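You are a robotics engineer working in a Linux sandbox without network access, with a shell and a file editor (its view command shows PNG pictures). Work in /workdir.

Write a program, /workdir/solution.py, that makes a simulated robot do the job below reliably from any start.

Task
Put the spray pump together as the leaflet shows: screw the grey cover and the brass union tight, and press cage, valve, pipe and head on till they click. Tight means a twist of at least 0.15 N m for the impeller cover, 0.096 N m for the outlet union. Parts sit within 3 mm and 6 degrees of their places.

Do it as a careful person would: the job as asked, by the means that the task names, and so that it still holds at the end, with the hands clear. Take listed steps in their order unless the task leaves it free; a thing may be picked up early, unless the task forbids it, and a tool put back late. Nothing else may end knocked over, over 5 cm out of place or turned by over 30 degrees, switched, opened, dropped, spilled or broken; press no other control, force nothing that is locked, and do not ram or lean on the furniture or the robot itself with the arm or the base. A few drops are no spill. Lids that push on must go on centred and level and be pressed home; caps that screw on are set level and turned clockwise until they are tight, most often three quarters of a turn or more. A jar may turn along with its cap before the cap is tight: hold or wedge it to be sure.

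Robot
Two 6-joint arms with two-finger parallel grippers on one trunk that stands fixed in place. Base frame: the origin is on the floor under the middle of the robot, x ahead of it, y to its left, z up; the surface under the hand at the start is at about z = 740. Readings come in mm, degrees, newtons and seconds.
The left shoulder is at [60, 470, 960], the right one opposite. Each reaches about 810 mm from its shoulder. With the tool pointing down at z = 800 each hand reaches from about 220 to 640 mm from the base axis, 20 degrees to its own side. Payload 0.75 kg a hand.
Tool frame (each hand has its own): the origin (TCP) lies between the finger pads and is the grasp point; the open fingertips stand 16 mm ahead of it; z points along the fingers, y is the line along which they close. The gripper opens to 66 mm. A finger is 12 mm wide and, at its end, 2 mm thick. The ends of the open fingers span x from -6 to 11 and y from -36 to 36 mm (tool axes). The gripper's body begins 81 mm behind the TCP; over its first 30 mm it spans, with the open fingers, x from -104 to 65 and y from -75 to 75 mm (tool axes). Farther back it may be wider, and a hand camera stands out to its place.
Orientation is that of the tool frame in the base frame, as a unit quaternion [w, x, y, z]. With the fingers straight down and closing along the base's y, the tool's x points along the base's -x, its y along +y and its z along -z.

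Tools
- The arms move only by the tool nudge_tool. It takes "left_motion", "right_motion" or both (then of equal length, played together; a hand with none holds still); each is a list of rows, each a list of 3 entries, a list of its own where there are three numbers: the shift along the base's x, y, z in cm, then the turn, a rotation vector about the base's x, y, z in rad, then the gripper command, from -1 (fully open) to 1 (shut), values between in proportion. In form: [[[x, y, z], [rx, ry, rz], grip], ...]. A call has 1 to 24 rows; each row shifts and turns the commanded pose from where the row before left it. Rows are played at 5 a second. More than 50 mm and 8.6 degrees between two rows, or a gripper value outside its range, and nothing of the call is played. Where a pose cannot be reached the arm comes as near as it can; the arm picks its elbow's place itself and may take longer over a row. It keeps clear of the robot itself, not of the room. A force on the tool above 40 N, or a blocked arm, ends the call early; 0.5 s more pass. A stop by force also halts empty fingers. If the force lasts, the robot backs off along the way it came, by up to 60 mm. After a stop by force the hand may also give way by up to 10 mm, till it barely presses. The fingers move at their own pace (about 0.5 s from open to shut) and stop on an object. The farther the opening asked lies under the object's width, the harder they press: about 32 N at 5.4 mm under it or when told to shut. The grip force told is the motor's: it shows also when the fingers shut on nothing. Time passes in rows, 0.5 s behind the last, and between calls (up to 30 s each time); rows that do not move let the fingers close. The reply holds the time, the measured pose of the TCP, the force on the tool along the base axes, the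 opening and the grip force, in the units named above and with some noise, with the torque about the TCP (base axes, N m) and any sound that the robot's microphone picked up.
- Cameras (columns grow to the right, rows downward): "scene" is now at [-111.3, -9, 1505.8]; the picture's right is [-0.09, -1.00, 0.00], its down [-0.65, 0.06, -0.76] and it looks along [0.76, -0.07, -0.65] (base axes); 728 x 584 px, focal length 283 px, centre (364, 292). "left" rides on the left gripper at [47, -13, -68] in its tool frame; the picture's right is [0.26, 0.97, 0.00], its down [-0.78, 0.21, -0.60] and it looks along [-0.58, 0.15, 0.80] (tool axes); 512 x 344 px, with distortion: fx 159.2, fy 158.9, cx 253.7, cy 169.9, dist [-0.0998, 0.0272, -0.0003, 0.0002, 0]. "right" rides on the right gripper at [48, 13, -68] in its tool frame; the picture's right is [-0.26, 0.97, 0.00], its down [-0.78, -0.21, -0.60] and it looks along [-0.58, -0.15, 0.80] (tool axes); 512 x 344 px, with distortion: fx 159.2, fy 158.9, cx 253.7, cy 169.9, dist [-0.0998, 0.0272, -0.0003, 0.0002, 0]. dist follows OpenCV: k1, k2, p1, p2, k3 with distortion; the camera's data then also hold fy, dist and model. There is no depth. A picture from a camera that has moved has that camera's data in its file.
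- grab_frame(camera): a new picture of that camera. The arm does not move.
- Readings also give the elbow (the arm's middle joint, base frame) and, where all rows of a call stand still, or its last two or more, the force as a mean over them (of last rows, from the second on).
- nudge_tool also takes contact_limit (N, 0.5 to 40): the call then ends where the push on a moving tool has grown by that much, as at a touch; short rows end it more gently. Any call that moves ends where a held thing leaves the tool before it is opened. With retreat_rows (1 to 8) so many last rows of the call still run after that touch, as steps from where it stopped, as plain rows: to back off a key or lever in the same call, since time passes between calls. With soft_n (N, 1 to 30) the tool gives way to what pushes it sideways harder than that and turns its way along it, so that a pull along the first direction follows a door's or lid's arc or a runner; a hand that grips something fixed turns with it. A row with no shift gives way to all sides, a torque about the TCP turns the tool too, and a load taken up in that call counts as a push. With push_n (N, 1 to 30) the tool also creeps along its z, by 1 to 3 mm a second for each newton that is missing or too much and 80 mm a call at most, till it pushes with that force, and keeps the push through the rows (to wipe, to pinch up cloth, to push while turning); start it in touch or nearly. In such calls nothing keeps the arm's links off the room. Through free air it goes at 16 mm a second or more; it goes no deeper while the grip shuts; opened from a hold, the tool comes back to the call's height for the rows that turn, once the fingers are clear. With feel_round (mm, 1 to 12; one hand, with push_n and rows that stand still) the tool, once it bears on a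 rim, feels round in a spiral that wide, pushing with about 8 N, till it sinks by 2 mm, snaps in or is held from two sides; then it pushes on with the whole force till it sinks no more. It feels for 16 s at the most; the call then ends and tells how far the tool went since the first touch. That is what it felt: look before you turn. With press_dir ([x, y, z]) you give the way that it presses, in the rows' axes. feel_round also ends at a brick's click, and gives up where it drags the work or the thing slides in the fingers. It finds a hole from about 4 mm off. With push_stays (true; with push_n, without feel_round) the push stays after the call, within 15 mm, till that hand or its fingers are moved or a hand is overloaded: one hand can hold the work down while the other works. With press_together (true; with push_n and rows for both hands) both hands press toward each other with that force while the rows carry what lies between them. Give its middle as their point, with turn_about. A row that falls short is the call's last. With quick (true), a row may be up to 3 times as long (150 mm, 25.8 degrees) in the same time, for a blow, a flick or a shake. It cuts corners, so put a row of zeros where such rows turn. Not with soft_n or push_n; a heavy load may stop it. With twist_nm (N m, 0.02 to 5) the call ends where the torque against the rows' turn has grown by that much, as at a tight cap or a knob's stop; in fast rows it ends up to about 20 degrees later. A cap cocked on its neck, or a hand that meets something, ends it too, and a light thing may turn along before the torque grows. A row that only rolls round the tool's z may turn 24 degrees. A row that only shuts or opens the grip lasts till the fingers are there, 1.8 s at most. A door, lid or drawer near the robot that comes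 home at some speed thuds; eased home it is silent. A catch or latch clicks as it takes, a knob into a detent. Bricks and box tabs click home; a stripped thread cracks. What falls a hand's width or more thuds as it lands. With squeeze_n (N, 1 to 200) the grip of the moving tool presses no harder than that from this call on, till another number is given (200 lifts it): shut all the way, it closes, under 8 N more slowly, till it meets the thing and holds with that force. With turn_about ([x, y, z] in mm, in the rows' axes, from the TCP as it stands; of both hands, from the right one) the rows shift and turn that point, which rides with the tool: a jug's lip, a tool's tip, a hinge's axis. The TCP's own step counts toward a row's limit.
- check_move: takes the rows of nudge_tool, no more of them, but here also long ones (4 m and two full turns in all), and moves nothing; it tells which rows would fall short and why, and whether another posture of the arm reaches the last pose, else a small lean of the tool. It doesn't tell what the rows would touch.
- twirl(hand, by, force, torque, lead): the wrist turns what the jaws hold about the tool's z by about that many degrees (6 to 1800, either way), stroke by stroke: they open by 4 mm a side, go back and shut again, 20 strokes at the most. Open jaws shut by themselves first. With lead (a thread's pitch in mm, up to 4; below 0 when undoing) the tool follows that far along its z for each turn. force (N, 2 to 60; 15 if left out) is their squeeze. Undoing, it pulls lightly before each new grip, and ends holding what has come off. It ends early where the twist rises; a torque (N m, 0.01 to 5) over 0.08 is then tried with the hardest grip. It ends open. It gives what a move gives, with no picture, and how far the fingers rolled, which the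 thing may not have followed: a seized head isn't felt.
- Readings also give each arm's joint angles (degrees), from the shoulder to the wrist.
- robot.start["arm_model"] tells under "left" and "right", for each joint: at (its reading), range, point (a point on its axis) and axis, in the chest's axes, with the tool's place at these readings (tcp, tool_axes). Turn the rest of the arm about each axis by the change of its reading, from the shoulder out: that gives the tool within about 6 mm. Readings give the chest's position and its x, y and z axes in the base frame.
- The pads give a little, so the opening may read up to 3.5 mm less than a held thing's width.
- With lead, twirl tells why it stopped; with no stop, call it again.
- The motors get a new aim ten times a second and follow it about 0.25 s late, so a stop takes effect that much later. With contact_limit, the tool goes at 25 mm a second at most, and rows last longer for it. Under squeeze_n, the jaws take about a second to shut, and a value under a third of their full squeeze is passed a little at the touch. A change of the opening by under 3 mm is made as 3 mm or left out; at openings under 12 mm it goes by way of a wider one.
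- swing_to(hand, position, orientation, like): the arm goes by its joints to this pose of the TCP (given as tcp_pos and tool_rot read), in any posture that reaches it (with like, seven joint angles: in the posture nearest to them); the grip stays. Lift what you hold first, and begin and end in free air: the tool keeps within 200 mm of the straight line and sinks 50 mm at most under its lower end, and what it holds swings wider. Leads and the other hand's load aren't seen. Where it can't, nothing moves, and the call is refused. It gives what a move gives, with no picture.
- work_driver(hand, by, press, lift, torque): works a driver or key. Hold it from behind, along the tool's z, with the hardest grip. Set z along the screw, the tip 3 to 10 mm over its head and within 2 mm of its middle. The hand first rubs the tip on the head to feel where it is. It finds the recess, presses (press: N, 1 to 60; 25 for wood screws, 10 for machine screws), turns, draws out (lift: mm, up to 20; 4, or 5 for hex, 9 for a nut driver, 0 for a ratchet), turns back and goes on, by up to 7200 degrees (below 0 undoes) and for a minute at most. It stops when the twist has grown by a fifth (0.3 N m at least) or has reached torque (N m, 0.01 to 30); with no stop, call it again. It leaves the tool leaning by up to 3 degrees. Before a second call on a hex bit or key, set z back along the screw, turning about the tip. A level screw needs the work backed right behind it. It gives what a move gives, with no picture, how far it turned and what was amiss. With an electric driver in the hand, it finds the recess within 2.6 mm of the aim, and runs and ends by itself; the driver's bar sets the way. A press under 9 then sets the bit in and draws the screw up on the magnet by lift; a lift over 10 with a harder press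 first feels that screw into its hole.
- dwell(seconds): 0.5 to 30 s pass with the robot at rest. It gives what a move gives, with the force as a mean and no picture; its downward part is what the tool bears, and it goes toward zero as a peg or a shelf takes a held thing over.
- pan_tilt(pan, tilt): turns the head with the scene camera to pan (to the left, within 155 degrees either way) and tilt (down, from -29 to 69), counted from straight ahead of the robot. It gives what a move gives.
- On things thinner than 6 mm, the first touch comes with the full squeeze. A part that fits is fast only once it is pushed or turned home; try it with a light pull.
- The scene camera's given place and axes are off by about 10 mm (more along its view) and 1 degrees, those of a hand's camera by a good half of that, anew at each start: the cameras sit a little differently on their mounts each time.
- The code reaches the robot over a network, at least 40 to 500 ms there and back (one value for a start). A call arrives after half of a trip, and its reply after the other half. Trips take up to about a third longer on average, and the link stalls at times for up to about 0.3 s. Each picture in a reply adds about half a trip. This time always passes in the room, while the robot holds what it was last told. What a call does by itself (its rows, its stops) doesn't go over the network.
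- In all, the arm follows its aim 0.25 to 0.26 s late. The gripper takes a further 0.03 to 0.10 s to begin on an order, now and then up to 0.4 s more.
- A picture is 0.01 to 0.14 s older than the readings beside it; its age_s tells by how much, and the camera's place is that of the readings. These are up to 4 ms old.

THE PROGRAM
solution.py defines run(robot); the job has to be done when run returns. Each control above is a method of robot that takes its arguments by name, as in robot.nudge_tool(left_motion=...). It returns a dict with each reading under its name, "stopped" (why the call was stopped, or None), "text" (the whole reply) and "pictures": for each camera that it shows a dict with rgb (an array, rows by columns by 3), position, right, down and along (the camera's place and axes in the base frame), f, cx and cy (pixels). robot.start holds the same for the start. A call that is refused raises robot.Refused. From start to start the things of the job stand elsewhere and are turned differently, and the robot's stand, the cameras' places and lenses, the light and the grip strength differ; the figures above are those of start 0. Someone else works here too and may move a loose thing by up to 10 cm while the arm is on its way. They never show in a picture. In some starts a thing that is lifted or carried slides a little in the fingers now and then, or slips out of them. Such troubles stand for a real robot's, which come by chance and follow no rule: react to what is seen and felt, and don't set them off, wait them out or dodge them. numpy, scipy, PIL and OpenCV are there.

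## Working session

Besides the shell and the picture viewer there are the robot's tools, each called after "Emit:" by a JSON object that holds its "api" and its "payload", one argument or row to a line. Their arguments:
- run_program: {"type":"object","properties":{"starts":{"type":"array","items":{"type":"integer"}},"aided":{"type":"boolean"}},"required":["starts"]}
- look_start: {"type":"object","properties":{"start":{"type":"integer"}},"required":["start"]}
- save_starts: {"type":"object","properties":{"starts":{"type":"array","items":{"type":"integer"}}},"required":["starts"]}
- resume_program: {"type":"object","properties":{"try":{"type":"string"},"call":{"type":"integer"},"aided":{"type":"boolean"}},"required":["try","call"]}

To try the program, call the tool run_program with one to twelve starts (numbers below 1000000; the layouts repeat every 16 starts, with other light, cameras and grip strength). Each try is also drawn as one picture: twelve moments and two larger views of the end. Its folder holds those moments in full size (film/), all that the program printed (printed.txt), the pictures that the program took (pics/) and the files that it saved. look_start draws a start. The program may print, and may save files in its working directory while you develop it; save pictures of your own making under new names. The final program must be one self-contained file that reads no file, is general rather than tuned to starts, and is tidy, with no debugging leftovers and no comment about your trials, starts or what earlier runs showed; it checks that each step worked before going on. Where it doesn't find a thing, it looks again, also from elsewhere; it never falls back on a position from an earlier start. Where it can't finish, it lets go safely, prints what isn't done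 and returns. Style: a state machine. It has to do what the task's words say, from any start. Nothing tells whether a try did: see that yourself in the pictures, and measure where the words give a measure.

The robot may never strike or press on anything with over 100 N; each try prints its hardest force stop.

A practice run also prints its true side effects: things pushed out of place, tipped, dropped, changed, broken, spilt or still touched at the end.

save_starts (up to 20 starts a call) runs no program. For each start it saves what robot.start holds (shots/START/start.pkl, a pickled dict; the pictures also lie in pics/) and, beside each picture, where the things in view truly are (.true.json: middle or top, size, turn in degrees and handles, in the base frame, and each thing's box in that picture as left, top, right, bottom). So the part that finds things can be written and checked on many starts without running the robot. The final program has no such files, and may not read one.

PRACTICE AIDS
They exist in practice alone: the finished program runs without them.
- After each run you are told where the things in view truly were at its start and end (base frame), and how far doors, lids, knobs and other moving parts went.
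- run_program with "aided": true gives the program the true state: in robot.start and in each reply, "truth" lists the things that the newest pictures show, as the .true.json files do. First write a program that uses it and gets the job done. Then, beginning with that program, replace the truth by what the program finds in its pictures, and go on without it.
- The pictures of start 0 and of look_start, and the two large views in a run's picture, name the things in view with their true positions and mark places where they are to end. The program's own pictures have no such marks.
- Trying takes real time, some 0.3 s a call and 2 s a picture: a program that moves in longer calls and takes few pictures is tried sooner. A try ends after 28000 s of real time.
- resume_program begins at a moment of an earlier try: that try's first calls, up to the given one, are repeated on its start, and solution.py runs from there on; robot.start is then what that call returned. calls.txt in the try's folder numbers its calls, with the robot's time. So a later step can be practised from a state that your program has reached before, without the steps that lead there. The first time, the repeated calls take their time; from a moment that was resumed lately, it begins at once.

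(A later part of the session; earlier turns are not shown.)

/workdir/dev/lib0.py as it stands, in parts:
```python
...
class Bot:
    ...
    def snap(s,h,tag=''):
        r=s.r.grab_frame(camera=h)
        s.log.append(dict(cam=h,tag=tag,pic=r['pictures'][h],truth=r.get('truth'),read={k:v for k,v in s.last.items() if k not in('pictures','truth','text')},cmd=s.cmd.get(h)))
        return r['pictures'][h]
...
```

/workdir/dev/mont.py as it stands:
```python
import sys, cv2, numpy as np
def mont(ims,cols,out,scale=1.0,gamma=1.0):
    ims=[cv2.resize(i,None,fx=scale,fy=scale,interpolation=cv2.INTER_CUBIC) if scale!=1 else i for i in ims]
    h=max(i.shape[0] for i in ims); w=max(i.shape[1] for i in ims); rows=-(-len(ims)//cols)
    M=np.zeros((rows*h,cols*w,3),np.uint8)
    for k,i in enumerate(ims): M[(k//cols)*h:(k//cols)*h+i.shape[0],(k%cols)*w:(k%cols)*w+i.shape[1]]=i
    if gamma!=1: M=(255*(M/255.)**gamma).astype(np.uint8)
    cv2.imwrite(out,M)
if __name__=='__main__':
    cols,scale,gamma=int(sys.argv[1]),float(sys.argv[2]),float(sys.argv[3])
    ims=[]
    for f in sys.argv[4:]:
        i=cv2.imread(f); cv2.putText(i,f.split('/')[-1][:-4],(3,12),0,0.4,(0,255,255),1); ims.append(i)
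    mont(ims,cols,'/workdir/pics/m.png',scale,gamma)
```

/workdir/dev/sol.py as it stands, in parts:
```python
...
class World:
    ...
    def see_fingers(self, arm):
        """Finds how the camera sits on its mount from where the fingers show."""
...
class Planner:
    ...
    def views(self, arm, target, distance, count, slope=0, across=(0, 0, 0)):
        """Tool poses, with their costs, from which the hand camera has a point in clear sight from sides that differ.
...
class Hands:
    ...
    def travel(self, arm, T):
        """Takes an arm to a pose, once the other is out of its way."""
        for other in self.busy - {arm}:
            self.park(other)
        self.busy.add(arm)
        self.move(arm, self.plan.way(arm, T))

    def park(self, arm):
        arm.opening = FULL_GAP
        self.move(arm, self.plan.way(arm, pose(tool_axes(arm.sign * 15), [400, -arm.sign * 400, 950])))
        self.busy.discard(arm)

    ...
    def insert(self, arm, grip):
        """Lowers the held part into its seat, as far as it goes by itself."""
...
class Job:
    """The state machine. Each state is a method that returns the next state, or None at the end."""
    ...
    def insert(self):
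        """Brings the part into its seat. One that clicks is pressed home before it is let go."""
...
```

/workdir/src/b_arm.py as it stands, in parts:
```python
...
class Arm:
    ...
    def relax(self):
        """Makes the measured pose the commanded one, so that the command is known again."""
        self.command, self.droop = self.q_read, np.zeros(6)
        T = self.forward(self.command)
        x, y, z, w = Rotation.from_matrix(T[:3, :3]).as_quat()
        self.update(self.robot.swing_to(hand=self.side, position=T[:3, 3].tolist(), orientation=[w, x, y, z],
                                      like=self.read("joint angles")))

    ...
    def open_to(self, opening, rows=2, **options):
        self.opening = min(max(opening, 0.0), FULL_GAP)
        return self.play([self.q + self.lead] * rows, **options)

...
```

```bash
cd /workdir && ls dev | tr '\n' ' '; echo; cat dev/lib.py dev/viz.py dev/ov.py dev/x_res.py; awk '{print $4}' runs/064_start100/calls.txt | sed -n '440,560p' | uniq -c | awk '{printf "%s%s ",substr($2,1,2),$1}'
```

```text
__pycache__ build.py cal.pkl cal2.py cams.pkl cams2.pkl cams3.pkl cams4.pkl cams5_0.001.pkl cams5_1.pkl colors.py crops.py dims.py dims2.py drift.py dry.py ed.py eng.py ev.py evalspot.py evfit.py exp.py final_064.py fing.py fitcam.py harness.py ins.py ins2.py kin.py lay.py lg.sh lib.py lib0.py mode.txt mont.py mounts.pkl ov.py part.sh plot.py refit.py res.txt show.py sol.py sol_old.py spin.py src_old_1 stress.py stress2.py stub.py t.py t_vote.py tab.py tr.py uflip.npy uflip.py usides.py variants.txt viz.py why.py x_cage.py x_cage2.py x_res.py x_wall.py x_wall2.py x_wedge.py 
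from viz import *
import pickle,glob,json
class Run:
    def __init__(s,run):
        s.d=d='/workdir/runs/'+run; s.log=pickle.load(open(d+'/log.pkl','rb'))
        s.files=sorted([f for f in glob.glob(d+'/pics/*.png') if not f.split('/')[-1].startswith('000_')],key=lambda f:int(f.split('/')[-1].split('_')[0]))
        if len(s.files)==s.log[-1]['g']+1: s.files=s.files[1:]
    def at(s,c): return next(e for e in s.log if e['n']>=c)
    def pic(s,e,balance=True):
        pic=Picture(dict(e['shot'],rgb=cv2.imread(s.files[e['g']-1])[:,:,::-1]))
        pic.blank([apply(inverse(e['mount']),h) for k in(-1,1) for h in Finger(k,e['gap']).hulls])
        if balance: pic.balance(e['cam'])
        return pic
def boxat(pic,p,half):
    u=pic.pixels(p); x0=int(np.clip(u[0]-half,0,max(0,512-2*half))); y0=int(np.clip(u[1]-half,0,max(0,344-2*half))); return (x0,y0,min(512,x0+2*half),min(344,y0+2*half))
import sys; sys.path.insert(0,'/workdir/dev')
from sol import *
from mont import mont
NAMES={'pump body':'body','impeller':'impeller','seal ring':'seal','coarse filter ring':'blue ring','fine filter ring':'white ring','impeller cover':'cover','filter cage':'cage','outlet union':'union','check valve':'valve','riser pipe':'pipe','spray head':'head'}
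TH={'body':63,'impeller':50,'seal':3.5,'blue ring':14,'white ring':12,'cover':40,'cage':32,'union':34,'valve':40,'pipe':68,'head':30}
np.set_printoptions(precision=1,suppress=True,linewidth=200)
def tpose(t):
    "pose from truth (lying heading = yaw-90; small tilts have unknown direction)"
    n=NAMES[t['name']]; c=np.array(t['centre'],float)
    if t['tilt']<40: R=rot_z(t['yaw'] if n=='body' else 0); 
    else: R=rot_z(t['yaw']-90)@rot_y(t['tilt'])
    if t['tilt']==0: return pose(R,[*c[:2],t['foot_top_z'][0]])
    return pose(R,c-R[:,2]*TH[n]/2)
def overlay(pic,items,scale=2,box=None,gamma=.7):
    "items: (solids,M,others)"
    im=(255*(pic.rgb[:,:,::-1].clip(0,255)/255.)**gamma).astype(np.uint8); im[pic.free<.5]=im[pic.free<.5]*.75+[50,0,0]
    x0,y0,x1,y1=box or (0,0,512,344); im=cv2.resize(im[y0:y1,x0:x1],None,fx=scale,fy=scale,interpolation=cv2.INTER_CUBIC)
    for so,M,ot in items:
        _,px,_,_,w=pic.outline(so,M,ot)
        for u,k in zip(px,w): cv2.circle(im,tuple(np.round(((u-[x0,y0]+.5)*scale-.5)*8).astype(int)),8,(0,255,0) if k>.9 else (255,0,255),-1,cv2.LINE_AA,3)
    return im
"ov.py RUN part half call [call..]: crops round a part: plain + overlay of the best fits, at the first picture from each call on"
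from viz import *
import pickle,glob,json
run,name,half=sys.argv[1],sys.argv[2].replace('_',' '),int(sys.argv[3]); d='/workdir/runs/'+run
log=pickle.load(open(d+'/log.pkl','rb')); files=sorted(glob.glob(d+'/pics/*.png'))
files=[f for f in files if f.endswith(("left.png","right.png")) and not f.split("/")[-1].startswith("000_")]; files.sort(key=lambda f:int(f.split('/')[-1].split('_')[0]))
files=files[-log[-1]['g']:] if len(files)==log[-1]['g']+1 else files
ims=[]; plain='plain' in sys.argv
def load(e):
    pic=Picture(dict(e['shot'],rgb=cv2.imread(files[e['g']-1])[:,:,::-1]))
    pic.blank([apply(inverse(e['mount']),h) for s in(-1,1) for h in Finger(s,e['gap']).hulls]); return pic
for c in [int(a) for a in sys.argv[4:] if a.isdigit()]:
    e=next(e for e in log if e['n']>=c); pic=load(e); tc=inverse(e['cam'])
    Ms={n:(e['fits'][n][0] if n in e['fits'] else tc@T) for n,T in e['parts'].items()}
    for n in e['fits']: Ms.setdefault(n,e['fits'][n][0])
    u=pic.pixels(apply(Ms[name],[0,0,TH[name]/2])) if name in Ms else np.array([256,172])
    x0=int(np.clip(u[0]-half,0,max(0,512-2*half))); y0=int(np.clip(u[1]-half,0,max(0,344-2*half))); box=(x0,y0,min(512,x0+2*half),min(344,y0+2*half))
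    sc=max(1,round(170/half))
    items=[(SHAPES[n],M,[(SHAPES[m],N) for m,N in Ms.items() if m!=n]) for n,M in Ms.items() if n in e['fits']]
    a=overlay(pic,[],sc,box); b=overlay(pic,items,sc,box)
    f=e['fits'].get(name); cv2.putText(b,'%d %s'%(e['n'],'%.2f/%.0f'%f[1:3] if f else ''),(3,12),0,.45,(0,255,255),1)
    ims+=[a,b] if plain else [b]
mont(ims,4,'/workdir/pics/m.png')
"resume from a checkpoint named in /workdir/dev/res.txt: 'RUN CKCALL LASTPART [force]' lines, chosen by start number"
import harness,os,glob,re
from viz import *
def run(robot,first=None):
    s=os.getcwd().split('start')[-1]
    r,c,last,*more=next(l.split() for l in open('/workdir/dev/res.txt') if l.split()[0].endswith('start'+s))
    def begin(J):
        for p in J.steps: p.solids=SHAPES[p.name]; p.tint,p.shade,p.rests=LOOKS[p.name]
        J.steps=J.steps[:1+[p.name for p in J.steps].index(last.replace('_',' '))]
        for a in J.world.arms:
            a.update({k:v for k,v in robot.start.items() if k!='pictures'}); a.relax()
        J.hands.last_seen=[]; J.hands.busy=set(J.world.arms)
        if 'force' in more:
            choose=Planner.choose; state=[]
            def once(s,p,f):
                if not state: state.append(1); p.dead_ends.append(p.middle); raise Trouble('forced dead end')
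                return choose(s,p,f)
            Planner.choose=once
        if 'bench' in more:
            bench=Planner.bench; Planner.bench=lambda s: bench(s) if J.world.parts['union'].done else BENCHES[int(more[1])]
        return first(J) if first else J.next_step
    harness.run(robot,resume='/workdir/runs/%s/ck_%s.pkl'%(r,c),first=begin)
gr1 nu2 gr1 nu2 gr1 nu2 gr1 nu1 gr1 nu1 gr1 nu2 gr1 nu1 gr1 nu1 gr1 nu1 gr1 nu2 gr1 nu10 gr1 nu1 sw1 gr1 nu1 gr1 nu1 gr1 nu1 gr1 nu3 gr1 nu1 gr1 nu1 gr1 nu2 gr1 nu1 gr1 nu7 gr1 nu1 gr1 nu1 gr1 nu2 gr1 nu2 gr1 nu1 gr1 nu2 gr1 nu4 gr1 nu4 gr1 nu11 gr1 nu7 gr1 nu1 gr1 nu2 gr1 nu1 gr1 nu2 
```

```bash
cd /workdir && cat src/b_arm.py; sed -n '/^class Finger/,$p' src/c_shapes.py
```

```text
# ------------------------------------------------------------------ arms

UPPER_ARM, FOREARM, HAND, ELBOW_CRANK = 305.9, 300.0, 199.7, 11.31
JOINT_LOW = np.array([-170, -60, 20, -165, 8, -170.0])
JOINT_HIGH = np.array([170, 70.5, 165, 165, 122, 170.0])
JOINT_STIFFNESS = np.array([2.6, 5.0, 2.8, 1.0, 0.9, 1.0])
JOINT_SLACK = np.array([0.25, 0.6, 0.4, 0.15, 0.12, 0.2])
FULL_GAP, TIPS, REACH = 66.0, 16.6, 735.0
CAMERA_PLACE = np.array([47.5, 12.7, -67.8])
CAMERA_AXES = np.array([[-0.256, 0.9667, 0.0], [-0.7754, -0.205, -0.5972], [-0.5773, -0.153, 0.802]]).T


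class Trouble(Exception):
    """A step did not go as it should; the state machine decides what follows."""


class Arm:
    """One arm. Its joints read a little wrong (offset) and trail their aim by friction (slack)."""

    def __init__(self, robot, side, readings):
        self.robot, self.side, self.readings = robot, side, readings
        self.sign = 1 if side == "right" else -1
        self.shoulder = np.array(robot.start["arm_model"][side]["point"][1]) + robot.start["chest position"]
        mirror = np.diag([1, self.sign, 1])
        axes = Rotation.from_matrix(mirror @ CAMERA_AXES @ np.diag([self.sign, 1, 1])).as_matrix()
        self.told_mount = pose(axes, mirror @ CAMERA_PLACE)
        self.mount = self.told_mount.copy()
        self.offset = np.zeros(6)
        self.way, self.clicked = np.ones(6), False
        self.update(readings)
        self.command, self.droop = self.q_read, np.zeros(6)
        self.opening = FULL_GAP

    # kinematics

    def chain(self, q):
        """The elbow's place, the forearm's frame at the wrist and the tool's pose."""
        base = rot_z(q[0])
        elbow = self.shoulder + (base @ rot_y(q[1] + ELBOW_CRANK))[:, 2] * UPPER_ARM
        fore = base @ rot_y(q[1] + q[2])
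        wrist = elbow + fore[:, 2] * FOREARM
        R = fore @ rot_z(q[3]) @ rot_y(q[4]) @ rot_z(q[5])
        return elbow, pose(fore, wrist), pose(R, wrist + R[:, 2] * HAND)

    def forward(self, q):
        return self.chain(q)[2]

    def solve(self, T):
        """The joint angles for a tool pose, or None beyond the arm's length."""
        w = T[:3, 3] - T[:3, 2] * HAND - self.shoulder
        d = norm(w)
        if not 60 < d < UPPER_ARM + FOREARM - 0.01:
            return None
        bend = math.degrees(math.acos((d * d - UPPER_ARM ** 2 - FOREARM ** 2) / (2 * UPPER_ARM * FOREARM)))
        rise = math.degrees(math.acos(w[2] / d) - math.acos((d * d + UPPER_ARM ** 2 - FOREARM ** 2) / (2 * d * UPPER_ARM)))
        M = (rot_z(heading_of(w)) @ rot_y(rise + bend)).T @ T[:3, :3]
        return np.array([heading_of(w), rise - ELBOW_CRANK, bend + ELBOW_CRANK, heading_of(M[:, 2]),
                         angle_between(M[:, 2], UP), heading_of([-M[2, 0], M[2, 1]])])

    def joints_for(self, T, margin=0.0):
        """The joint angles for a tool pose if they lie within the joints' ranges, else None."""
        q = self.solve(T)
        if q is not None and (JOINT_LOW + margin <= q - self.offset).all() and (q - self.offset <= JOINT_HIGH - margin).all():
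            return q
        return None

    def jacobian(self, q):
        """Tool shift (m) and turn (rad) for each radian of each joint, in the base frame."""
        T = self.forward(q)
        columns = []
        for step in np.eye(6) * 0.01:
            U = self.forward(q + step)
            columns.append(np.r_[(U[:3, 3] - T[:3, 3]) / 1000, to_rotvec(U[:3, :3] @ T[:3, :3].T)])
        return np.array(columns).T / math.radians(0.01)

    def bearing(self, p):
        return heading_of(np.asarray(p)[:2] - self.shoulder[:2])

    # readings

    def read(self, name):
        return self.readings[f"{self.side}_{name}"]

    def listen(self, reply):
        self.clicked |= re.search(r"heard:.*(snap|click)", reply["text"]) is not None

    def update(self, reply):
        self.readings.update(reply)
        self.listen(reply)
        w, x, y, z = self.read("tool_rot")
        self.q_read = np.delete(self.read("joint angles"), 2) * [self.sign, 1, 1, self.sign, 1, self.sign]
        self.note(pose(Rotation.from_quat([x, y, z, w]).as_matrix(), self.read("tcp_pos")))

    def note(self, T):
        """A tool pose that was read tells the joints more finely than their own readings do."""
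        q = self.solve(T)
        if q is not None and np.abs(q - self.q_read).max() < 5:
            self.q_read = q

    @property
    def q(self):
        return self.q_read + self.offset

    @property
    def pose(self):
        return self.forward(self.q)

    @property
    def camera(self):
        return self.pose @ self.mount

    @property
    def lead(self):
        return self.command - self.droop - self.q_read

    @lead.setter
    def lead(self, lead):
        self.droop = self.command - self.q_read - lead

    @property
    def gap(self):
        return self.read("finger_gap")

    @property
    def push(self):
        return self.read("wrist_force")[2]

    # motion

    def play(self, aims, **options):
        """Sends joint aims as rows and returns why they were stopped, if they were."""
        for first in range(0, len(aims), 24):
            commands = [self.command] + [q - self.offset + self.droop for q in aims[first:first + 24]]
            poses = [self.forward(q) for q in commands]
            grip = 1 - 2 * self.opening / FULL_GAP
            rows = [[((b[:3, 3] - a[:3, 3]) / 10).tolist(), to_rotvec(b[:3, :3] @ a[:3, :3].T).tolist(), grip]
                    for a, b in zip(poses, poses[1:])]
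            reply = self.robot.nudge_tool(**{f"{self.side}_motion": rows}, **options)
            self.update(reply)
            self.command = commands[-1]
            if reply["stopped"] or "out of reach" in reply["text"]:
                self.relax()
                return reply["stopped"] or "out of reach"
        return None

    def relax(self):
        """Makes the measured pose the commanded one, so that the command is known again."""
        self.command, self.droop = self.q_read, np.zeros(6)
        T = self.forward(self.command)
        x, y, z, w = Rotation.from_matrix(T[:3, :3]).as_quat()
        self.update(self.robot.swing_to(hand=self.side, position=T[:3, 3].tolist(), orientation=[w, x, y, z],
                                      like=self.read("joint angles")))

    def follow(self, path, rest=1, **options):
        """Goes through joint angles in free air, each aimed ahead by the slack that friction leaves."""
        if np.abs(self.lead).max() > 3:
            self.relax()
        reached, lead = self.q, self.lead
        way, travel, aims = np.zeros(6), np.zeros(6), []
        for q in path:
            step = np.where(np.abs(q - reached) > 0.15, q - reached, 0)
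            travel = np.where(step * way < 0, 0, travel) + np.abs(step)
            way = np.where(step != 0, np.sign(step), way)
            reached = reached + step
            lead = np.where(step != 0, way * JOINT_SLACK, lead)
            aims.append(q + lead)
        stopped = self.play(aims + aims[-1:] * rest, **options)
        self.way = np.where(way == 0, self.way, way)
        if not stopped:
            self.lead = np.where(travel > 1, way * JOINT_SLACK, np.clip(self.lead, -JOINT_SLACK - 0.3, JOINT_SLACK + 0.3))
        return stopped

    def inch(self, T, upright=0.6):
        """A short move. The big joints stick and slip, so they rest where a slight tilt of the tool will do."""
        start, here, lead = self.q, self.pose, self.lead
        weights = np.array([3, 3, upright, 1.5, 1.5, 1.5])
        A = self.jacobian(start) * (weights * np.repeat([math.radians(1000), 1], 3))[:, None]
        b = np.r_[T[:3, 3] - here[:3, 3], np.degrees(to_rotvec(T[:3, :3] @ here[:3, :3].T))] * weights
        choices = []
        for big in ([], [0], [1], [2], [0, 1], [0, 2], [1, 2], [0, 1, 2]):
            change, used = np.zeros(6), big + [3, 4, 5]
            change[used] = np.linalg.solve(A[:, used].T @ A[:, used] + 0.2 * np.eye(len(used)), A[:, used].T @ b)
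            turned = change * self.way < 0
            cost = norm(A @ change - b) ** 2 + sum((1, 1, 2)[j] + (1, 8, 4)[j] * turned[j] for j in big)
            choices.append((cost, change, turned))
        _, change, turned = min(choices, key=lambda choice: choice[0])
        self.way = np.where(turned, -self.way, self.way)
        backlash = np.minimum(np.abs(change[3:]), 0.2)
        lead = np.where(turned, np.r_[self.way[:3] * JOINT_SLACK[:3] * 0.7, lead[3:] + self.way[3:] * backlash], lead)
        rows = max(1, math.ceil(norm(T[:3, 3] - here[:3, 3]) / 2))
        return self.play([start + lead + 0.85 * change * min(1, (k + 1) / rows) for k in range(rows + 1)])

    def line_path(self, T, step=20.0, turn=5.0, start=None):
        start = self.pose if start is None else start
        shift, spin = T[:3, 3] - start[:3, 3], to_rotvec(T[:3, :3] @ start[:3, :3].T)
        n = max(1, math.ceil(norm(shift) / step), math.ceil(math.degrees(norm(spin)) / turn))
        path = [self.joints_for(pose(from_rotvec(spin * t) @ start[:3, :3], start[:3, 3] + shift * t), margin=-4)
                for t in np.arange(1, n + 1) / n]
        if any(q is None for q in path):
            raise Trouble("a pose is out of reach")
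        return path

    def joint_path(self, q, start=None, step=30.0, turn=6.0):
        start = self.q if start is None else start
        probes = [self.forward(start + (q - start) * t) for t in np.linspace(0, 1, 9)]
        moves = np.array([to_twist(inverse(a) @ b) for a, b in zip(probes, probes[1:])])
        rows = max(np.linalg.norm(moves[:, :3], axis=1).max() / step, np.degrees(np.linalg.norm(moves[:, 3:], axis=1).max()) / turn)
        n = max(1, math.ceil(8 * rows))
        return [start + (q - start) * t for t in np.arange(1, n + 1) / n]

    def open_to(self, opening, rows=2, **options):
        self.opening = min(max(opening, 0.0), FULL_GAP)
        return self.play([self.q + self.lead] * rows, **options)

    def roll(self, by, step=22.0, rest=1, **options):
        rows = max(1, math.ceil(abs(by) / step))
        return self.play([self.q + self.lead + [0, 0, 0, 0, 0, by * min(1, (k + 1) / rows)] for k in range(rows + rest)], **options)

    def press(self, force, at, rows=2):
        """Moves the joints' aims until their torques have a point that rides with the tool bear down with this force."""
        wanted = np.r_[force * UP, np.cross(at - self.pose[:3, 3], force * UP) / 1000]
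        missing = self.jacobian(self.q).T @ (np.r_[self.read("wrist_force"), self.read("moment")] - wanted)
        change = missing / JOINT_STIFFNESS * [1, 1, 1, 1, 1, 0]
        self.way = np.where(np.abs(change) > 0.2, np.sign(change), self.way)
        return self.play([self.q + self.lead + change * min(1, (k + 1) / rows) for k in range(rows + 2)])
class Finger:
    """The straight edges and the hull of one finger, in the tool's frame."""

    EDGES = np.array([[(-1.6, 0.09, 16.41), (-26.79, 7.11, -53.28), (-1, -1, 0)],
                      [(7.69, 1.91, 17.66), (17.79, 23.22, -31.63), (1, 1, 0)],
                      [(7.92, 0.19, 16.77), (-1.6, 0.09, 16.41), (0, -1, 1)]])
    BLADE = np.array([(7.9, 0.1, 16.8), (-1.6, 0.1, 16.4), (7.7, 1.9, 17.7), (-1.8, 1.9, 17.3), (17.8, 23.2, -31.6),
                      (15.6, 7.0, -35.1), (-26.8, 7.1, -53.3), (-19.0, 23.2, -31.6), (-26.8, 27.0, -53.3)])
    ROOT = np.array([(x, y, z) for y in (7.5, 29.0) for x, z in ((16, -33), (25, -42), (25, -56), (18, -71), (-22, -71), (-27, -53))])

    def __init__(self, side, gap):
        self.mirror, self.shift = np.array([1, side, 1]), np.array([0, side * gap / 2, 0])
        self.hulls = [hull * self.mirror + self.shift for hull in (self.BLADE, self.ROOT)]
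        self.sharp = True

    def edges(self, eye):
        found = []
        for (start, end, outward), count in zip(self.EDGES * self.mirror, (24, 24, 4)):
            along = np.linspace(0.06, 0.94, count)[:, None]
            found.append((self.shift + start + along * (end - start), unit(end - start) + 0 * along, outward + 0 * along, np.ones(count)))
        return [np.concatenate(column) for column in zip(*found)]


@functools.lru_cache(maxsize=64)
def hand_points(gap):
    """Points all over the hand's surface, in the tool's frame: first those of the fingers, then those of its body."""
    ribs = [(0, 5), (1, 6), (2, 4), (3, 7), (4, 8)]
    along = np.linspace(0, 1, 10)[:, None] ** 1.5
    blade = np.concatenate([Finger.BLADE[a] * (1 - along) + Finger.BLADE[b] * along for a, b in ribs] + [Finger.ROOT])
    fingers = np.concatenate([(blade + [0, gap / 2, 0]) * [1, side, 1] for side in (-1, 1)])
    boxes = [((30, 65), (-34, 34), (-90, -62)), ((-104, -30), (-32, 32), (-125, -85)), ((-30, 30), (-75, 75), (-110, -80))]
    grids = [np.meshgrid(np.linspace(*x, 4), np.linspace(*y, 6), z) for x, y, z in boxes]
    return fingers, np.concatenate([np.stack(grid, -1).reshape(-1, 3) for grid in grids])


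NECK, OUTLET = -21.7, 43.4
SHAPES = {
    "body": [tube(16.4, 19.4, 48, 62.5, x=NECK), tube(6.5, 11.8, 6.5, 55, x=OUTLET),
             turned((13.2, 5.1), (13.2, 9), half=(50.6, 22.7)),
             turned((11.2, 6.5), (11.2, 50.9), x=NECK, half=(17.75, 17.75)),
             turned((2, 6.5), (2, 48), x=20, half=(14, 5.2))],
    "impeller": [turned((7.7, 0), (7.7, 24.6)), turned((15.1, 24.4), (15.1, 24.9)),
                 turned((14, 24.9), (13, 31.8), sharp=False), turned((4.2, 31.8), (4.2, 49.3), (3.7, 50))],
    "seal": [tube(19.9, 25.7, 0.6, 1.9)],
    "cover": [turned((26.2, 0), (26.2, 11.5), (8.7, 11.5), (8.7, 39.4))],
    "blue ring": [tube(9.3, 20.7, 0, 12.9)],
    "white ring": [tube(9.6, 21.0, 0, 11.2)],
    "cage": [Solid([(0, 0), (24.8, 0), (24.8, 30.1), (0, 32)])],
    "union": [turned((5.2, 0), (6.2, 9), (12.5, 9), (12.5, 21.3), (5.8, 21.3), (5.8, 31.2), (5.2, 34))],
    "valve": [Solid([(0, 12), (7.2, 12), (7.2, 0), (10.5, 0), (10.5, 16), (10.6, 16), (10.6, 21.2), (10.5, 28),
                     (5.3, 28), (5.3, 38.4), (4.3, 40), (0, 40)])],
    "pipe": [turned((8.5, 0), (8.5, 56), (4.4, 56), (4.4, 66.2), (3.5, 68))],
    "head": [Solid([(0, 12), (5.8, 12), (5.8, 0), (8.1, 0), (8.1, 21), (18.9, 21), (18.9, 28.7), (13, 30), (0, 30)])],
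}

# The middle of the union's collar, and a turn about it.
COLLAR = pose(p=[0, 0, 15.15])
END_FOR_END = COLLAR @ pose(rot_y(180)) @ inverse(COLLAR)

# A part's colour, its log brightness against the wood, and the tilts at which it comes to rest.
Look = namedtuple("Look", "tint shade rests")
LOOKS = {"body": Look("grey", -1.1, (0,)), "impeller": Look("grey", 0.0, (0, 74)), "seal": Look("red", -0.3, (0,)),
         "cover": Look("grey", 0.0, (0, 122)), "blue ring": Look("blue", -0.7, (0,)), "white ring": Look("grey", 0.3, (0,)),
         "cage": Look("grey", -1.0, (0, 90, 180)), "union": Look("yellow", -0.6, (90, 51, 122, 0, 180)), "valve": Look("teal", -0.3, (0, 90)),
         "pipe": Look("grey", 0.1, (0, 90)), "head": Look("yellow", -0.1, (0, 62, 180))}
```

```bash
cd /workdir && cat src/f_plan.py
```

```text
# ------------------------------------------------------------------ the pump as the leaflet shows it

# Where a part is taken, and its width there. The rubber seal stays round if it is taken by its wall, at that radius,
# and foam if the fingers only close to a set opening. Heavy parts lie deeper in the fingers. Some grips only serve to
# turn a part over. The body is taken by its neck, or by the cover once that is on.
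Grip = namedtuple("Grip", "height width x wall opening depth seats", defaults=[0.0, 0.0, 0.0, 0.0, True])
GRIPS = {"body": [Grip(60.5, 38.4, x=NECK), Grip(63.5, 52.2, x=NECK)],
         "impeller": [Grip(43, 8.4), Grip(10, 15.4, seats=False)],
         "seal": [Grip(4.8, 5.6, wall=22.6)],
         "cover": [Grip(28, 17.4), Grip(6, 52.2, seats=False)],
         "blue ring": [Grip(8.5, 41.4, opening=38.2)],
         "white ring": [Grip(7.5, 42, opening=38.5)],
         "cage": [Grip(22, 49.6)],
         "union": [Grip(16, 25, depth=3)],
         "valve": [Grip(20, 21.2)],
         "pipe": [Grip(44, 17)],
         "head": [Grip(25.5, 37.8), Grip(8, 15.6, seats=False)]}

# The steps in their order. A part goes on the body's axis at x, led by the part that it is "on". Its foot enters its
# seat at one height, stops by itself at the next and is home at the last. Fingertips can press on its shoulder.
Seat = namedtuple("Seat", "x on entry stop home fixing shoulder")
Shoulder = namedtuple("Shoulder", "height opening")
SEATS = {"impeller": Seat(NECK, "body", 38.5, 16, 16, None, Shoulder(31, 15)),
         "seal": Seat(NECK, "body", 62.7, 52.2, 52.2, None, Shoulder(3, 44)),
         "cover": Seat(NECK, "body", 62.7, 60, 55.5, "screw", None),
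         "blue ring": Seat(NECK, "cover", 95, 68, 68, None, Shoulder(13, 27)),
         "white ring": Seat(NECK, "cover", 95, 81.5, 81.5, None, Shoulder(11.3, 27)),
         "cage": Seat(NECK, "cover", 93, 69, 68, "click", Shoulder(31, 20)),
         "union": Seat(OUTLET, "body", 55, 53, 47, "screw", None),
         "valve": Seat(OUTLET, "union", 81, 78, 69, "click", Shoulder(28.4, 13)),
         "pipe": Seat(OUTLET, "valve", 109, 98, 97, "click", Shoulder(56, 12)),
         "head": Seat(OUTLET, "pipe", 165, 163, 153, "click", Shoulder(30, 16))}

# Where the fingertips go to turn a part, its width there, its turn till it is home, the push (N) that keeps the body
# from turning along, and the twist (N m) to end with, which leaves a margin for the wrist's own friction.
Thread = namedtuple("Thread", "height width turn push twist")
THREADS = {"cover": Thread(3.5, 52.2, 725, 15, 0.42), "union": Thread(13.5, 25, 1075, 10, 0.3)}

# For setting a part down to take it anew: the tilt at which it is let go and the one at which it then rests.
LANDINGS = {"impeller": [(74, 74)], "seal": [(0, 0), (45, 0)], "cover": [(0, 0), (45, 0), (122, 122)],
            "blue ring": [(0, 0), (45, 0)], "white ring": [(0, 0), (45, 0)], "cage": [(0, 0), (25, 0), (90, 90)],
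            "union": [(90, 90)], "valve": [(0, 0), (12, 0), (90, 90)], "pipe": [(90, 90)], "head": [(0, 0), (65, 62), (84, 62)]}

# Places for the body's neck, first the one where both arms reach the pump well, and the body's heading there.
BENCHES, BENCH_HEADING = [np.array([x, y, TABLE]) for x, y in ((305, 22), (310, -75), (310, 110), (385, -60), (385, 100))], -85


# ------------------------------------------------------------------ planning

PAD = np.array([3.0, 0.0, 12.0])
SIGHT = unit([-0.3, 0.0, 1.0])
CLEARANCE, RELEASE = 16.0, 9.0
TOOL_TURNS = [(slant, tool_axes(spin, slant)) for slant in range(-170, 190, 10) for spin in range(0, 360, 15)]
FINE_TURNS = [(slant, tool_axes(spin, slant)) for slant in range(-176, 184, 4) for spin in range(0, 360, 8)]

# A way to take a part: the slant is the tool's angle to the part's axis. Unless it is direct, the part is set down again.
Hold = namedtuple("Hold", "cost arm grip slant tool direct", defaults=[True])
Setting = namedtuple("Setting", "cost tool")
NO_SETTING = Setting(math.inf, None)


def cheapest(options):
    return sorted(options, key=lambda option: option[0])


def grip_point(arm, grip):
    """Where the axis of a held part passes the pads, in the tool's frame. The seal lies to the camera's side."""
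    return PAD + [0, arm.sign * grip.wall, -grip.depth]


def about_pad(R):
    """A turn of the tool about the middle of its pads."""
    return pose(R, PAD - R @ PAD)


def wide_open(grip):
    return min(grip.width + CLEARANCE, 3 * grip.width, FULL_GAP)


class Planner:
    """Chooses poses and ways that the arms can reach without touching anything."""

    def __init__(self, world):
        self.world = world

    def obstacles(self, arm, *but):
        carried = (arm, self.world.held(arm) or arm)
        return [part for part in self.world.known() if part.holder not in carried and part not in but]

    def room(self, points, parts, floor=TABLE):
        """The least distance of points from the table, the wall, the robot's base plate and the given parts."""
        least = min((points[:, 2] - floor).min(), (points[:, 1] + 590).min(),
                    np.maximum(points[:, 0] - 186, points[:, 2] - 835).min())
        for part in parts:
            if np.linalg.norm(points - part.middle, axis=1).min() < part.height / 2 + (95 if part.name == "body" else 50):
                least = min(least, part.distance(points, part.pose))
        return min(least, Solid.HALO - 1)

    def hand_room(self, T, gap, parts, floor=TABLE):
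        """The room that the fingers and, with a wider margin, the hand's body have at a pose."""
        fingers, body = hand_points(round(min(gap, FULL_GAP)))
        return min(self.room(apply(T, fingers), parts, floor), self.room(apply(T, body), parts, floor) - 6)

    def strain(self, arm, T):
        """How ill a tool pose suits the arm: infinite beyond its reach, and high where the leaflet may stand."""
        q = arm.joints_for(T, margin=3)
        if q is None:
            return math.inf
        near_limit = np.maximum(0, 15 - np.minimum(q - JOINT_LOW, JOINT_HIGH - q)).sum()
        too_far = (apply(T, hand_points(FULL_GAP)[1]) @ [1, 0, -0.36]).max() + 0.36 * TABLE - 680
        return (max(0, 70 - q[2]) ** 2 / 100 + near_limit / 3 + abs(q[3]) / 60 + abs(q[5]) / 120 + max(0, 30 - q[4]) / 4
                + max(0, too_far) / 2)

    def way(self, arm, T):
        """Joint angles along a way to a pose, over whatever stands between."""
        goal, load, parts = arm.joints_for(T, margin=-2), self.world.held(arm), self.obstacles(arm)
        if goal is None:
            raise Trouble("a pose is out of reach")
        points = np.vstack([*hand_points(round(max(arm.gap, arm.opening))), *([apply(load.local, load.rims)] if load else [])])

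        def room_at(q):
            return self.room(apply(arm.forward(q), points), parts, TABLE + 25)

        def raised(q, by):
            above = arm.joints_for(shifted(arm.forward(q), by * UP))
            return q - [0, by / 9, 0, 0, 0, 0] if above is None else above

        at_ends, ways = [room_at(arm.q), room_at(goal)], []
        for first, last in ((0, 0), (40, 0), (0, 40), (40, 40), (90, 40), (40, 90), (90, 90), (150, 150), (220, 220)):
            corners = [arm.q, raised(arm.q, first), raised(goal, last), goal]
            path = [q for a, b in zip(corners, corners[1:]) if norm(b - a) > 0.01 for q in arm.joint_path(b, a)] or [goal]
            wanted = np.minimum(20, np.minimum(at_ends[0] - 1 + 4 * np.arange(len(path)), at_ends[1] - 1 + 4 * np.arange(len(path))[::-1]))
            ways.append(((wanted - [room_at(q) for q in path]).max(), path))
            if ways[-1][0] <= 0:
                break
        return cheapest(ways)[0][1]

    def views(self, arm, target, distance, count, slope=0, across=(0, 0, 0)):
        """Tool poses, with their costs, from which the hand camera has a point in clear sight from sides that differ.

        Views are preferred that slope so far from the vertical, and that look across the given direction.
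        """
        found, chosen = [], []
        usual = list(itertools.product((-40, 0, 40), (-15, 0, 15, 30, 45), (-70, 0, 70)))
        awkward = list(itertools.product((-80, -40, 0, 40, 80), (-45, -30, -15, 0, 15), (-150, -110, 0, 110, 150)))
        for index, (turn, lean, roll) in enumerate(usual + awkward):
            if index == len(usual) and len(found) >= 2 * count:
                break
            R = tool_axes(arm.bearing(target) + turn, lean, roll)
            T = pose(R, target - R @ (SIGHT * distance + arm.mount[:3, 3]))
            cost = self.strain(arm, T) + abs(angle_between(R @ SIGHT, -UP) - slope) / 15 + 40 * (R @ SIGHT @ across) ** 2
            if cost < math.inf and self.hand_room(T, FULL_GAP, self.obstacles(arm), TABLE + 25) > 12:
                found.append(Setting(cost, T))
        for _ in range(min(count, len(found))):
            chosen.append(min(found, key=lambda view: view.cost + sum(
                max(0, 40 - angle_between(view.tool[:3, :3] @ SIGHT, other.tool[:3, :3] @ SIGHT)) / 5 for other in chosen)))
        return chosen

    def holds(self, arm, part, at, failed=(), turns=TOOL_TURNS):
        """The best way to take a part that is at a pose, for each grip and slant. Ways that failed are shunned."""
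        tilt, others, best = angle_between(at[:3, 2], UP), self.obstacles(arm, part), {}
        frame = at[:3, :3] if part.name == "body" else turn_onto(UP, at[:3, 2]) @ rot_z(heading_of(at[:3, 2]) if tilt > 5 else 0)
        floor = min(apply(at, part.rims)[:, 2].min(), BOARD)
        grips = [GRIPS["body"][self.world.parts["cover"].done]] if part.name == "body" else GRIPS[part.name]
        for grip, (index, (slant, R)) in itertools.product(grips, enumerate(turns)):
            R, key = frame @ R, (grip, index if part.name == "body" else slant)
            T = pose(R, apply(at, [grip.x, 0, grip.height]) - R @ grip_point(arm, grip))
            if grip.wall and at[2, 3] > BOARD + 6:
                # With the outer finger lower, the inner one scrapes over the peg and does not ride up over the seal.
                T = T @ about_pad(from_rotvec([-0.21 * arm.sign, 0, 0]))
                R = T[:3, :3]
            if abs(R[2, 1]) > 0.52 or R[2, 2] > -0.35 or (grip.wall and abs(slant) > 50):
                continue
            fingers = hand_points(round(grip.width) + 2)[0]
            sunk = max(0, floor + 1 - apply(T, fingers)[:, 2].min())
            T = shifted(T, sunk * UP)
            before = shifted(T, 22 * unit(UP - R[:, 2]))
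            cost = max(self.strain(arm, T), self.strain(arm, shifted(T, 35 * UP))) + sunk
            cost += 12 * abs(R[2, 1]) + 60 * max(0, abs(R[2, 1]) - 0.35, R[2, 2] + 0.45)
            cost += sum(8 * math.exp(-np.degrees(norm(to_rotvec(R @ U[:3, :3].T))) / 40) for U in failed)
            if part.name == "body":
                cost += 6 * abs(R[:, 0] @ at[:3, 0]) + (slant / 11) ** 2
            if grip.wall:
                cost += 0.7 * abs(slant) + (tilt > 9) * (apply(at, part.rims)[:, 2].max() - apply(T, PAD)[2])
            if sunk > 5 or cost >= best.get(key, NO_SETTING).cost or part.distance(apply(T, fingers), at) < 0:
                continue
            room = min(self.hand_room(U, wide_open(grip), others, floor - 8) for U in (T, before))
            cost += max(0, 8 - room) + 3 * max(0, -room) + max(0, BOSS + 7 - apply(T, hand_points(FULL_GAP)[1])[:, 2].min()) / 2
            if room > -4 and self.hand_room(T, grip.width, [], floor) > 0 and cost < best.get(key, NO_SETTING).cost:
                best[key] = Hold(cost, arm, grip, slant, T)
        return list(best.values())

    def setting(self, arm, part, local, width, at):
        """The best tool pose that brings a part, held at local, to a pose; a round part may be spun about its axis."""
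        options, best, others = [], NO_SETTING, self.obstacles(arm, part)
        for spin in (0,) if part.name == "body" else range(0, 360, 10):
            T = at @ pose(rot_z(spin)) @ inverse(local)
            if T[2, 2] < -0.2:
                options.append(Setting(max(self.strain(arm, T), self.strain(arm, shifted(T, 45 * UP))), T))
        for cost, T in cheapest(options):
            if cost >= best.cost:
                break
            room = self.hand_room(T, width + RELEASE, others, TABLE - 1)
            if room > 0 and cost + max(0, 4 - room) < best.cost:
                best = Setting(cost + max(0, 4 - room), T)
        return best

    def seating(self, arm, part, local, grip):
        """The best tool pose for letting a part go at its seat. One that is not fixed may drop the last bit."""
        seat, best, width = SEATS[part.name], NO_SETTING, grip.width
        if grip.wall:
            return self.setting(arm, part, local, width, pose(p=self.world.body.point(seat.entry + 6, seat.x)))
        for drop in (0,) if seat.fixing else (1, 4, 7, 11, 15):
            height = (seat.stop if seat.fixing == "screw" else seat.home) + drop
            if drop / 2 < best.cost and height < seat.entry - 1:
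                cost, T = self.setting(arm, part, local, width, pose(p=self.world.body.point(height, seat.x)))
                best = cheapest([best, Setting(cost + drop / 2, T)])[0]
        return best

    def peep(self, arm, T, point):
        """A tool pose near the given one from which the held part and the fingers do not hide a point."""
        ray = unit(PAD - arm.mount[:3, 3])
        clear = T[:3, :3] @ unit(np.cross([0, 1, 0], ray))
        for lift in (0, 15, 30):
            lacking = 26 - (point - apply(T, PAD) - lift * UP) @ clear
            U = shifted(T, lift * UP - unit(clear * [1, 1, 0]) * np.clip(lacking, 0, 45))
            if self.strain(arm, U) < math.inf and self.hand_room(U, arm.gap, self.obstacles(arm)) > 10:
                return U
        return T

    def spare_spot(self, arm, part):
        """A free place on the table that an arm reaches well."""
        others = self.obstacles(arm, part)
        spots = [np.array([x, -arm.sign * y, TABLE]) for x in (330, 360, 390) for y in range(150, 400, 30)]
        return min(spots, key=lambda spot: norm(spot[:2] - [380, -arm.sign * 220]) + sum(
            3 * max(0, (150 if other.name == "body" else 100) - norm((other.middle - spot)[:2])) for other in others))

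    def bench(self):
        """Where the body's neck belongs: clear of loose parts, and well away from one that could not be taken beside it."""
        body = self.world.body
        loose = [part for part in self.world.known() if part.found and part.holder is None and part is not body]

        def cost(spot):
            middle, is_new = spot + rot_z(BENCH_HEADING)[:, 0] * -NECK, norm(spot - body.point(0, NECK)) > 35
            ranges = [150 if any(norm(part.middle - place) < 25 for place in part.dead_ends) else 90 * is_new for part in loose]
            return norm(spot - BENCHES[0]) + 4 * sum(max(0, far - norm((part.middle - middle)[:2])) for part, far in zip(loose, ranges))

        return min(BENCHES, key=cost)

    def landings(self, arm, part):
        """Poses at which a part may be set down, each with the cost of going on from there."""
        if part.name == "body":
            bench, turns = self.bench(), [(off, rot_z(BENCH_HEADING + off)) for off in range(-180, 180, 10)]
            return [Setting(abs(off) / 4 + 15 * (abs(off) > 20), pose(R, bench - R[:, 0] * NECK)) for off, R in turns]
        spot, found = self.spare_spot(arm, part), []

        def lying(tilt, heading):
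            R = rot_z(heading) @ rot_y(tilt)
            return pose(R, spot - R[:, 2] * [1, 1, 0] * part.height / 2 - UP * (part.rims @ R[2]).min())

        for tilt, rest in LANDINGS[part.name]:
            for heading in range(0, 360, 30) if tilt else (0,):
                onward = [hold.cost + self.slant_cost(part, hold) for hold in self.holds(arm, part, lying(rest, heading))]
                found.append(Setting(12 + min(onward, default=math.inf) + abs(tilt - rest) / 5, lying(tilt, heading)))
        return found

    @staticmethod
    def slant_cost(part, hold):
        """A slanted tool sees the seat less well, and presses less well."""
        if abs(hold.slant) > 70 or not hold.grip.seats:
            return math.inf
        presses = SEATS[part.name].fixing == "click"
        return (hold.slant / (12 if hold.slant > 0 else 14)) ** 2 + presses * max(0, abs(hold.slant) - 30) * 0.7

    def choose(self, part, failed):
        """How to take a part: so that it can go to its seat, or else so that it can be set down more handily."""
        for turns in (TOOL_TURNS, FINE_TURNS):
            holds = cheapest(hold for arm in self.world.arms for hold in self.holds(arm, part, part.pose, failed, turns))
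            if len(holds) > 2:
                break
        best = Hold(math.inf, None, None, None, None)
        for hold in [] if part.name == "body" else cheapest(hold._replace(cost=hold.cost + self.slant_cost(part, hold)) for hold in holds):
            if hold.cost < best.cost:
                cost = hold.cost + self.seating(hold.arm, part, inverse(hold.tool) @ part.pose, hold.grip).cost
                best = cheapest([best, hold._replace(cost=cost)])[0]
        for arm in self.world.arms:
            own = [hold for hold in holds if hold.arm is arm]
            for onward, at in cheapest(self.landings(arm, part)) if own and own[0].cost + 14 < best.cost else ():
                for hold in itertools.takewhile(lambda hold: hold.cost + onward < best.cost, own):
                    cost = hold.cost + onward + self.setting(arm, part, inverse(hold.tool) @ part.pose, hold.grip.width, at).cost
                    best = cheapest([best, hold._replace(cost=cost, direct=False)])[0]
        if best.arm is None:
            part.dead_ends.append(part.middle)
            raise Trouble("there is no way to take it")
        return best

    def laying(self, arm, part, width):
        """The best tool pose for setting the held part down; failing that, it keeps its attitude."""
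        spot, best = self.spare_spot(arm, part), NO_SETTING
        for onward, at in cheapest(self.landings(arm, part)):
            if onward < best.cost:
                cost, T = self.setting(arm, part, part.local, width, at)
                best = cheapest([best, Setting(onward + cost, T)])[0]
        if best.tool is None:
            turn = rot_z(arm.bearing(spot) - arm.bearing(part.middle))
            return pose(turn, spot - turn @ part.middle) @ arm.pose
        return best.tool

    def from_above(self, arm, part, point, gap):
        """The best turn of a tool that points straight down at a point, with one finger on a tilted part's high side."""
        options = [pose(tool_axes(heading), point + TIPS * UP) for heading in range(0, 360, 15)]
        others = self.obstacles(arm, part)
        return min(options, key=lambda T: self.strain(arm, T) + max(0, 8 - self.hand_room(T, gap, others))
                   + 40 * abs(T[:3, 0] @ part.axis))[:3, :3]
```

```bash
cd /workdir && cat > dev/x_cal.py <<'E'
"calibration dataset: fingers at 4 openings, then the untouched body from many sides with each arm"
import harness
from viz import *
def run(robot):
    def prepare(J):
        W,H=J.world,J.hands
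        for arm in W.arms:
            arm.relax(); H.park(arm)
            for opening in (66,42,54,30):
                arm.open_to(opening,rows=3); W.see_fingers(arm)
        b=J.robot.tr['body']; mid=np.array(b['centre'],float)
        for arm in W.arms:
            for dist,n,slope in ((235,4,0),(170,3,40)):
                for v in J.plan.views(arm,mid,dist,n,slope=slope):
                    arm.opening=66; H.travel(arm,v.tool); W.snap(arm)
        return J.finish
    prepare.__name__='prepare'
    Job.prepare=prepare
    harness.run(robot)
E
cat > solution.py <<'E'
import sys; sys.path.insert(0,'/workdir/dev')
import x_cal
def run(robot): x_cal.run(robot)
E
cat dev/cal2.py | head -60
```

```text
"cal2.py part runs..: coordinate search of a part's dims on logged pictures"
from lib import *
MODELS={
'union':(dict(t0=5.5,t1=5.9,z0=9,rc=12.6,z1=21.6,rs=5.9,z2=32,rt=5.0),lambda d:[turned((d['t0'],0),(d['t1'],d['z0']),(d['rc'],d['z0']),(d['rc'],d['z1']),(d['rs'],d['z1']),(d['rs'],d['z2']),(d['rt'],34))]),
'valve':(dict(r=10.6,b0=16,b1=20,rb=.2,z1=28,rs=5.1,z2=38.1,rt=4.4,bore=7.2),lambda d:[Solid([(0,12),(d['bore'],12),(d['bore'],0),(d['r'],0),(d['r'],d['b0']),(d['r']+d['rb'],d['b0']),(d['r']+d['rb'],d['b1']),(d['r'],d['b1']),(d['r'],d['z1']),(d['rs'],d['z1']),(d['rs'],d['z2']),(d['rt'],40),(0,40)])]),
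'pipe':(dict(r=8.5,z1=56,rs=4.5,z2=66,rt=3.8),lambda d:[turned((d['r'],0),(d['r'],d['z1']),(d['rs'],d['z1']),(d['rs'],d['z2']),(d['rt'],68))]),
'head':(dict(r=7.8,z1=20.8,R=18.9,z2=28.6,rt=13),lambda d:[Solid([(0,12),(5.8,12),(5.8,0),(d['r'],0),(d['r'],d['z1']),(d['R'],d['z1']),(d['R'],d['z2']),(d['rt'],30),(0,30)])]),
'cover':(dict(R=26.1,z1=11.6,rs=8.4,z2=38.5,rt=7.5,z3=39.6),lambda d:[turned((d['R'],0),(d['R'],d['z1']),(d['rs'],d['z1']),(d['rs'],min(d['z2'],d['z3']-.2)),(d['rt'],d['z3']))]),
'cage':(dict(R=24.8,z1=29.9,z2=32),lambda d:[Solid([(0,0),(d['R'],0),(d['R'],d['z1']),(0,d['z2'])])]),
'blue ring':(dict(b=9.3,R=20.7,h=13),lambda d:[tube(d['b'],d['R'],0,d['h'])]),
'white ring':(dict(b=9.5,R=21,h=11.3),lambda d:[tube(d['b'],d['R'],0,d['h'])]),
'seal':(dict(b=20.3,R=25.5,h=2.5),lambda d:[tube(d['b'],d['R'],0,d['h'])]),
'impeller':(dict(r=7.7,z0=24.3,R=15.1,z1=25.2,z2=31,rs=4.2,rt=3.4),lambda d:[turned((d['r'],0),(d['r'],d['z0']+.3)),turned((d['R'],d['z0']),(d['R'],max(d['z1'],d['z0']+.3))),turned((14,d['z1']),(13,d['z2']),sharp=False),turned((d['rs'],d['z2']),(d['rs'],49.3),(d['rt'],50))]),
'body':(dict(nb=16.4,nr=19.2,nt=62.7,ob=6.2,orr=11.7,ot=55,ox=43.5,pr=12.7,p0=5.3,p1=9,px=51.3,py=23.3,hr=10.9,ht=51.5,hh=18,wt=48.1,wy=5.4),lambda d:[tube(d['nb'],d['nr'],48,d['nt'],x=NECK),tube(d['ob'],d['orr'],6.5,d['ot'],x=d['ox']),turned((d['pr'],d['p0']),(d['pr'],d['p1']),half=(64-d['pr']+d['px']-51.3,36-d['pr']+d['py']-23.3)),turned((d['hr'],6.5),(d['hr'],d['ht']),x=NECK,half=(d['hh']+10.9-d['hr'],)*2),turned((2,6.5),(2,d['wt']),x=20,half=(14,d['wy']))]),
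}
name=sys.argv[1].replace('_',' '); D,mk=MODELS[name]; C=[]
for r in sys.argv[2:]:
    R=Run(r)
    for e in R.log:
        f=e['fits'].get(name); t=[t for t in e['truth'] or [] if NAMES.get(t['name'])==name]
        if f and f[4]>.7 and f[2]>25 and t and name in e['parts']:
            M=f[0]; c=apply(M,[0,0,TH[name]/2]); T=e['cam']@M
            if abs(angle_between(T[:3,2],UP)-t[0]['tilt'])<5 and norm(c)<(260 if name=='body' else 190): C.append((R,e,M,c))
feat=np.array([np.r_[angle_between(M[:3,2],-c)/10,np.log(norm(c))*4,e['n']/60,3*hash(R.d)%7,e['cam'][:3,2]*3] for R,e,M,c in C]); pick=[0]
while len(pick)<min(40,len(C)): pick.append(int(np.linalg.norm(feat[:,None]-feat[pick],axis=2).min(1).argmax()))
F=[]; part=Part(name,0)
for k in pick:
    R,e,M,c=C[k]; tc=inverse(e['cam']); pic=R.pic(e,False); pic.slopes=None; pic.rgb=None
    F.append([pic,M,[(SHAPES[n],e['fits'][n][0] if n in e['fits'] and e['fits'][n][4]>.65 else tc@T) for n,T in e['parts'].items() if n!=name and norm(T[:3,3]-(e['cam']@M)[:3,3])<130],M])
def score(so,keep=False):
    S=[]
    for f in F:
        pic,M,ot,M0=f; fit=pic.fit(so,M0,doubt(1.5,2.5,about=UP*TH[name]/2),ot,to_twist(inverse(M0)@M))
        _,px,n,_,w=pic.outline(so,fit.pose,ot)
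        if len(px)<8: S.append(0); continue
        o,c=pic.match(px,n,2); S.append((c*np.exp(-o**2/2/.5**2))@w/w.sum())
        if keep: f[1]=fit.pose
    return np.mean(S)
print(name,len(C),'old %.3f'%score(SHAPES[name]),'init %.3f'%score(mk(D),True),flush=True)
for step in (.6,.35,.25):
    for k in D:
        xs=np.array([-2,-1,0,1,2] if step>.5 else [-1,0,1])*step*(.3 if k=='rb' else 1); xs=xs[D[k]+xs>.05]; ys=np.array([score(mk({**D,k:D[k]+x})) for x in xs]); i=ys.argmax(); x=xs[i]
        if 0<i<len(xs)-1: x+=(xs[1]-xs[0])*.5*(ys[i-1]-ys[i+1])/(ys[i-1]-2*ys[i]+ys[i+1])
        if ys.max()-ys.min()>.002: D[k]=round(D[k]+x,2)
    print(name,'%.3f'%score(mk(D),True),{k:float(v) for k,v in D.items()},flush=True)
```

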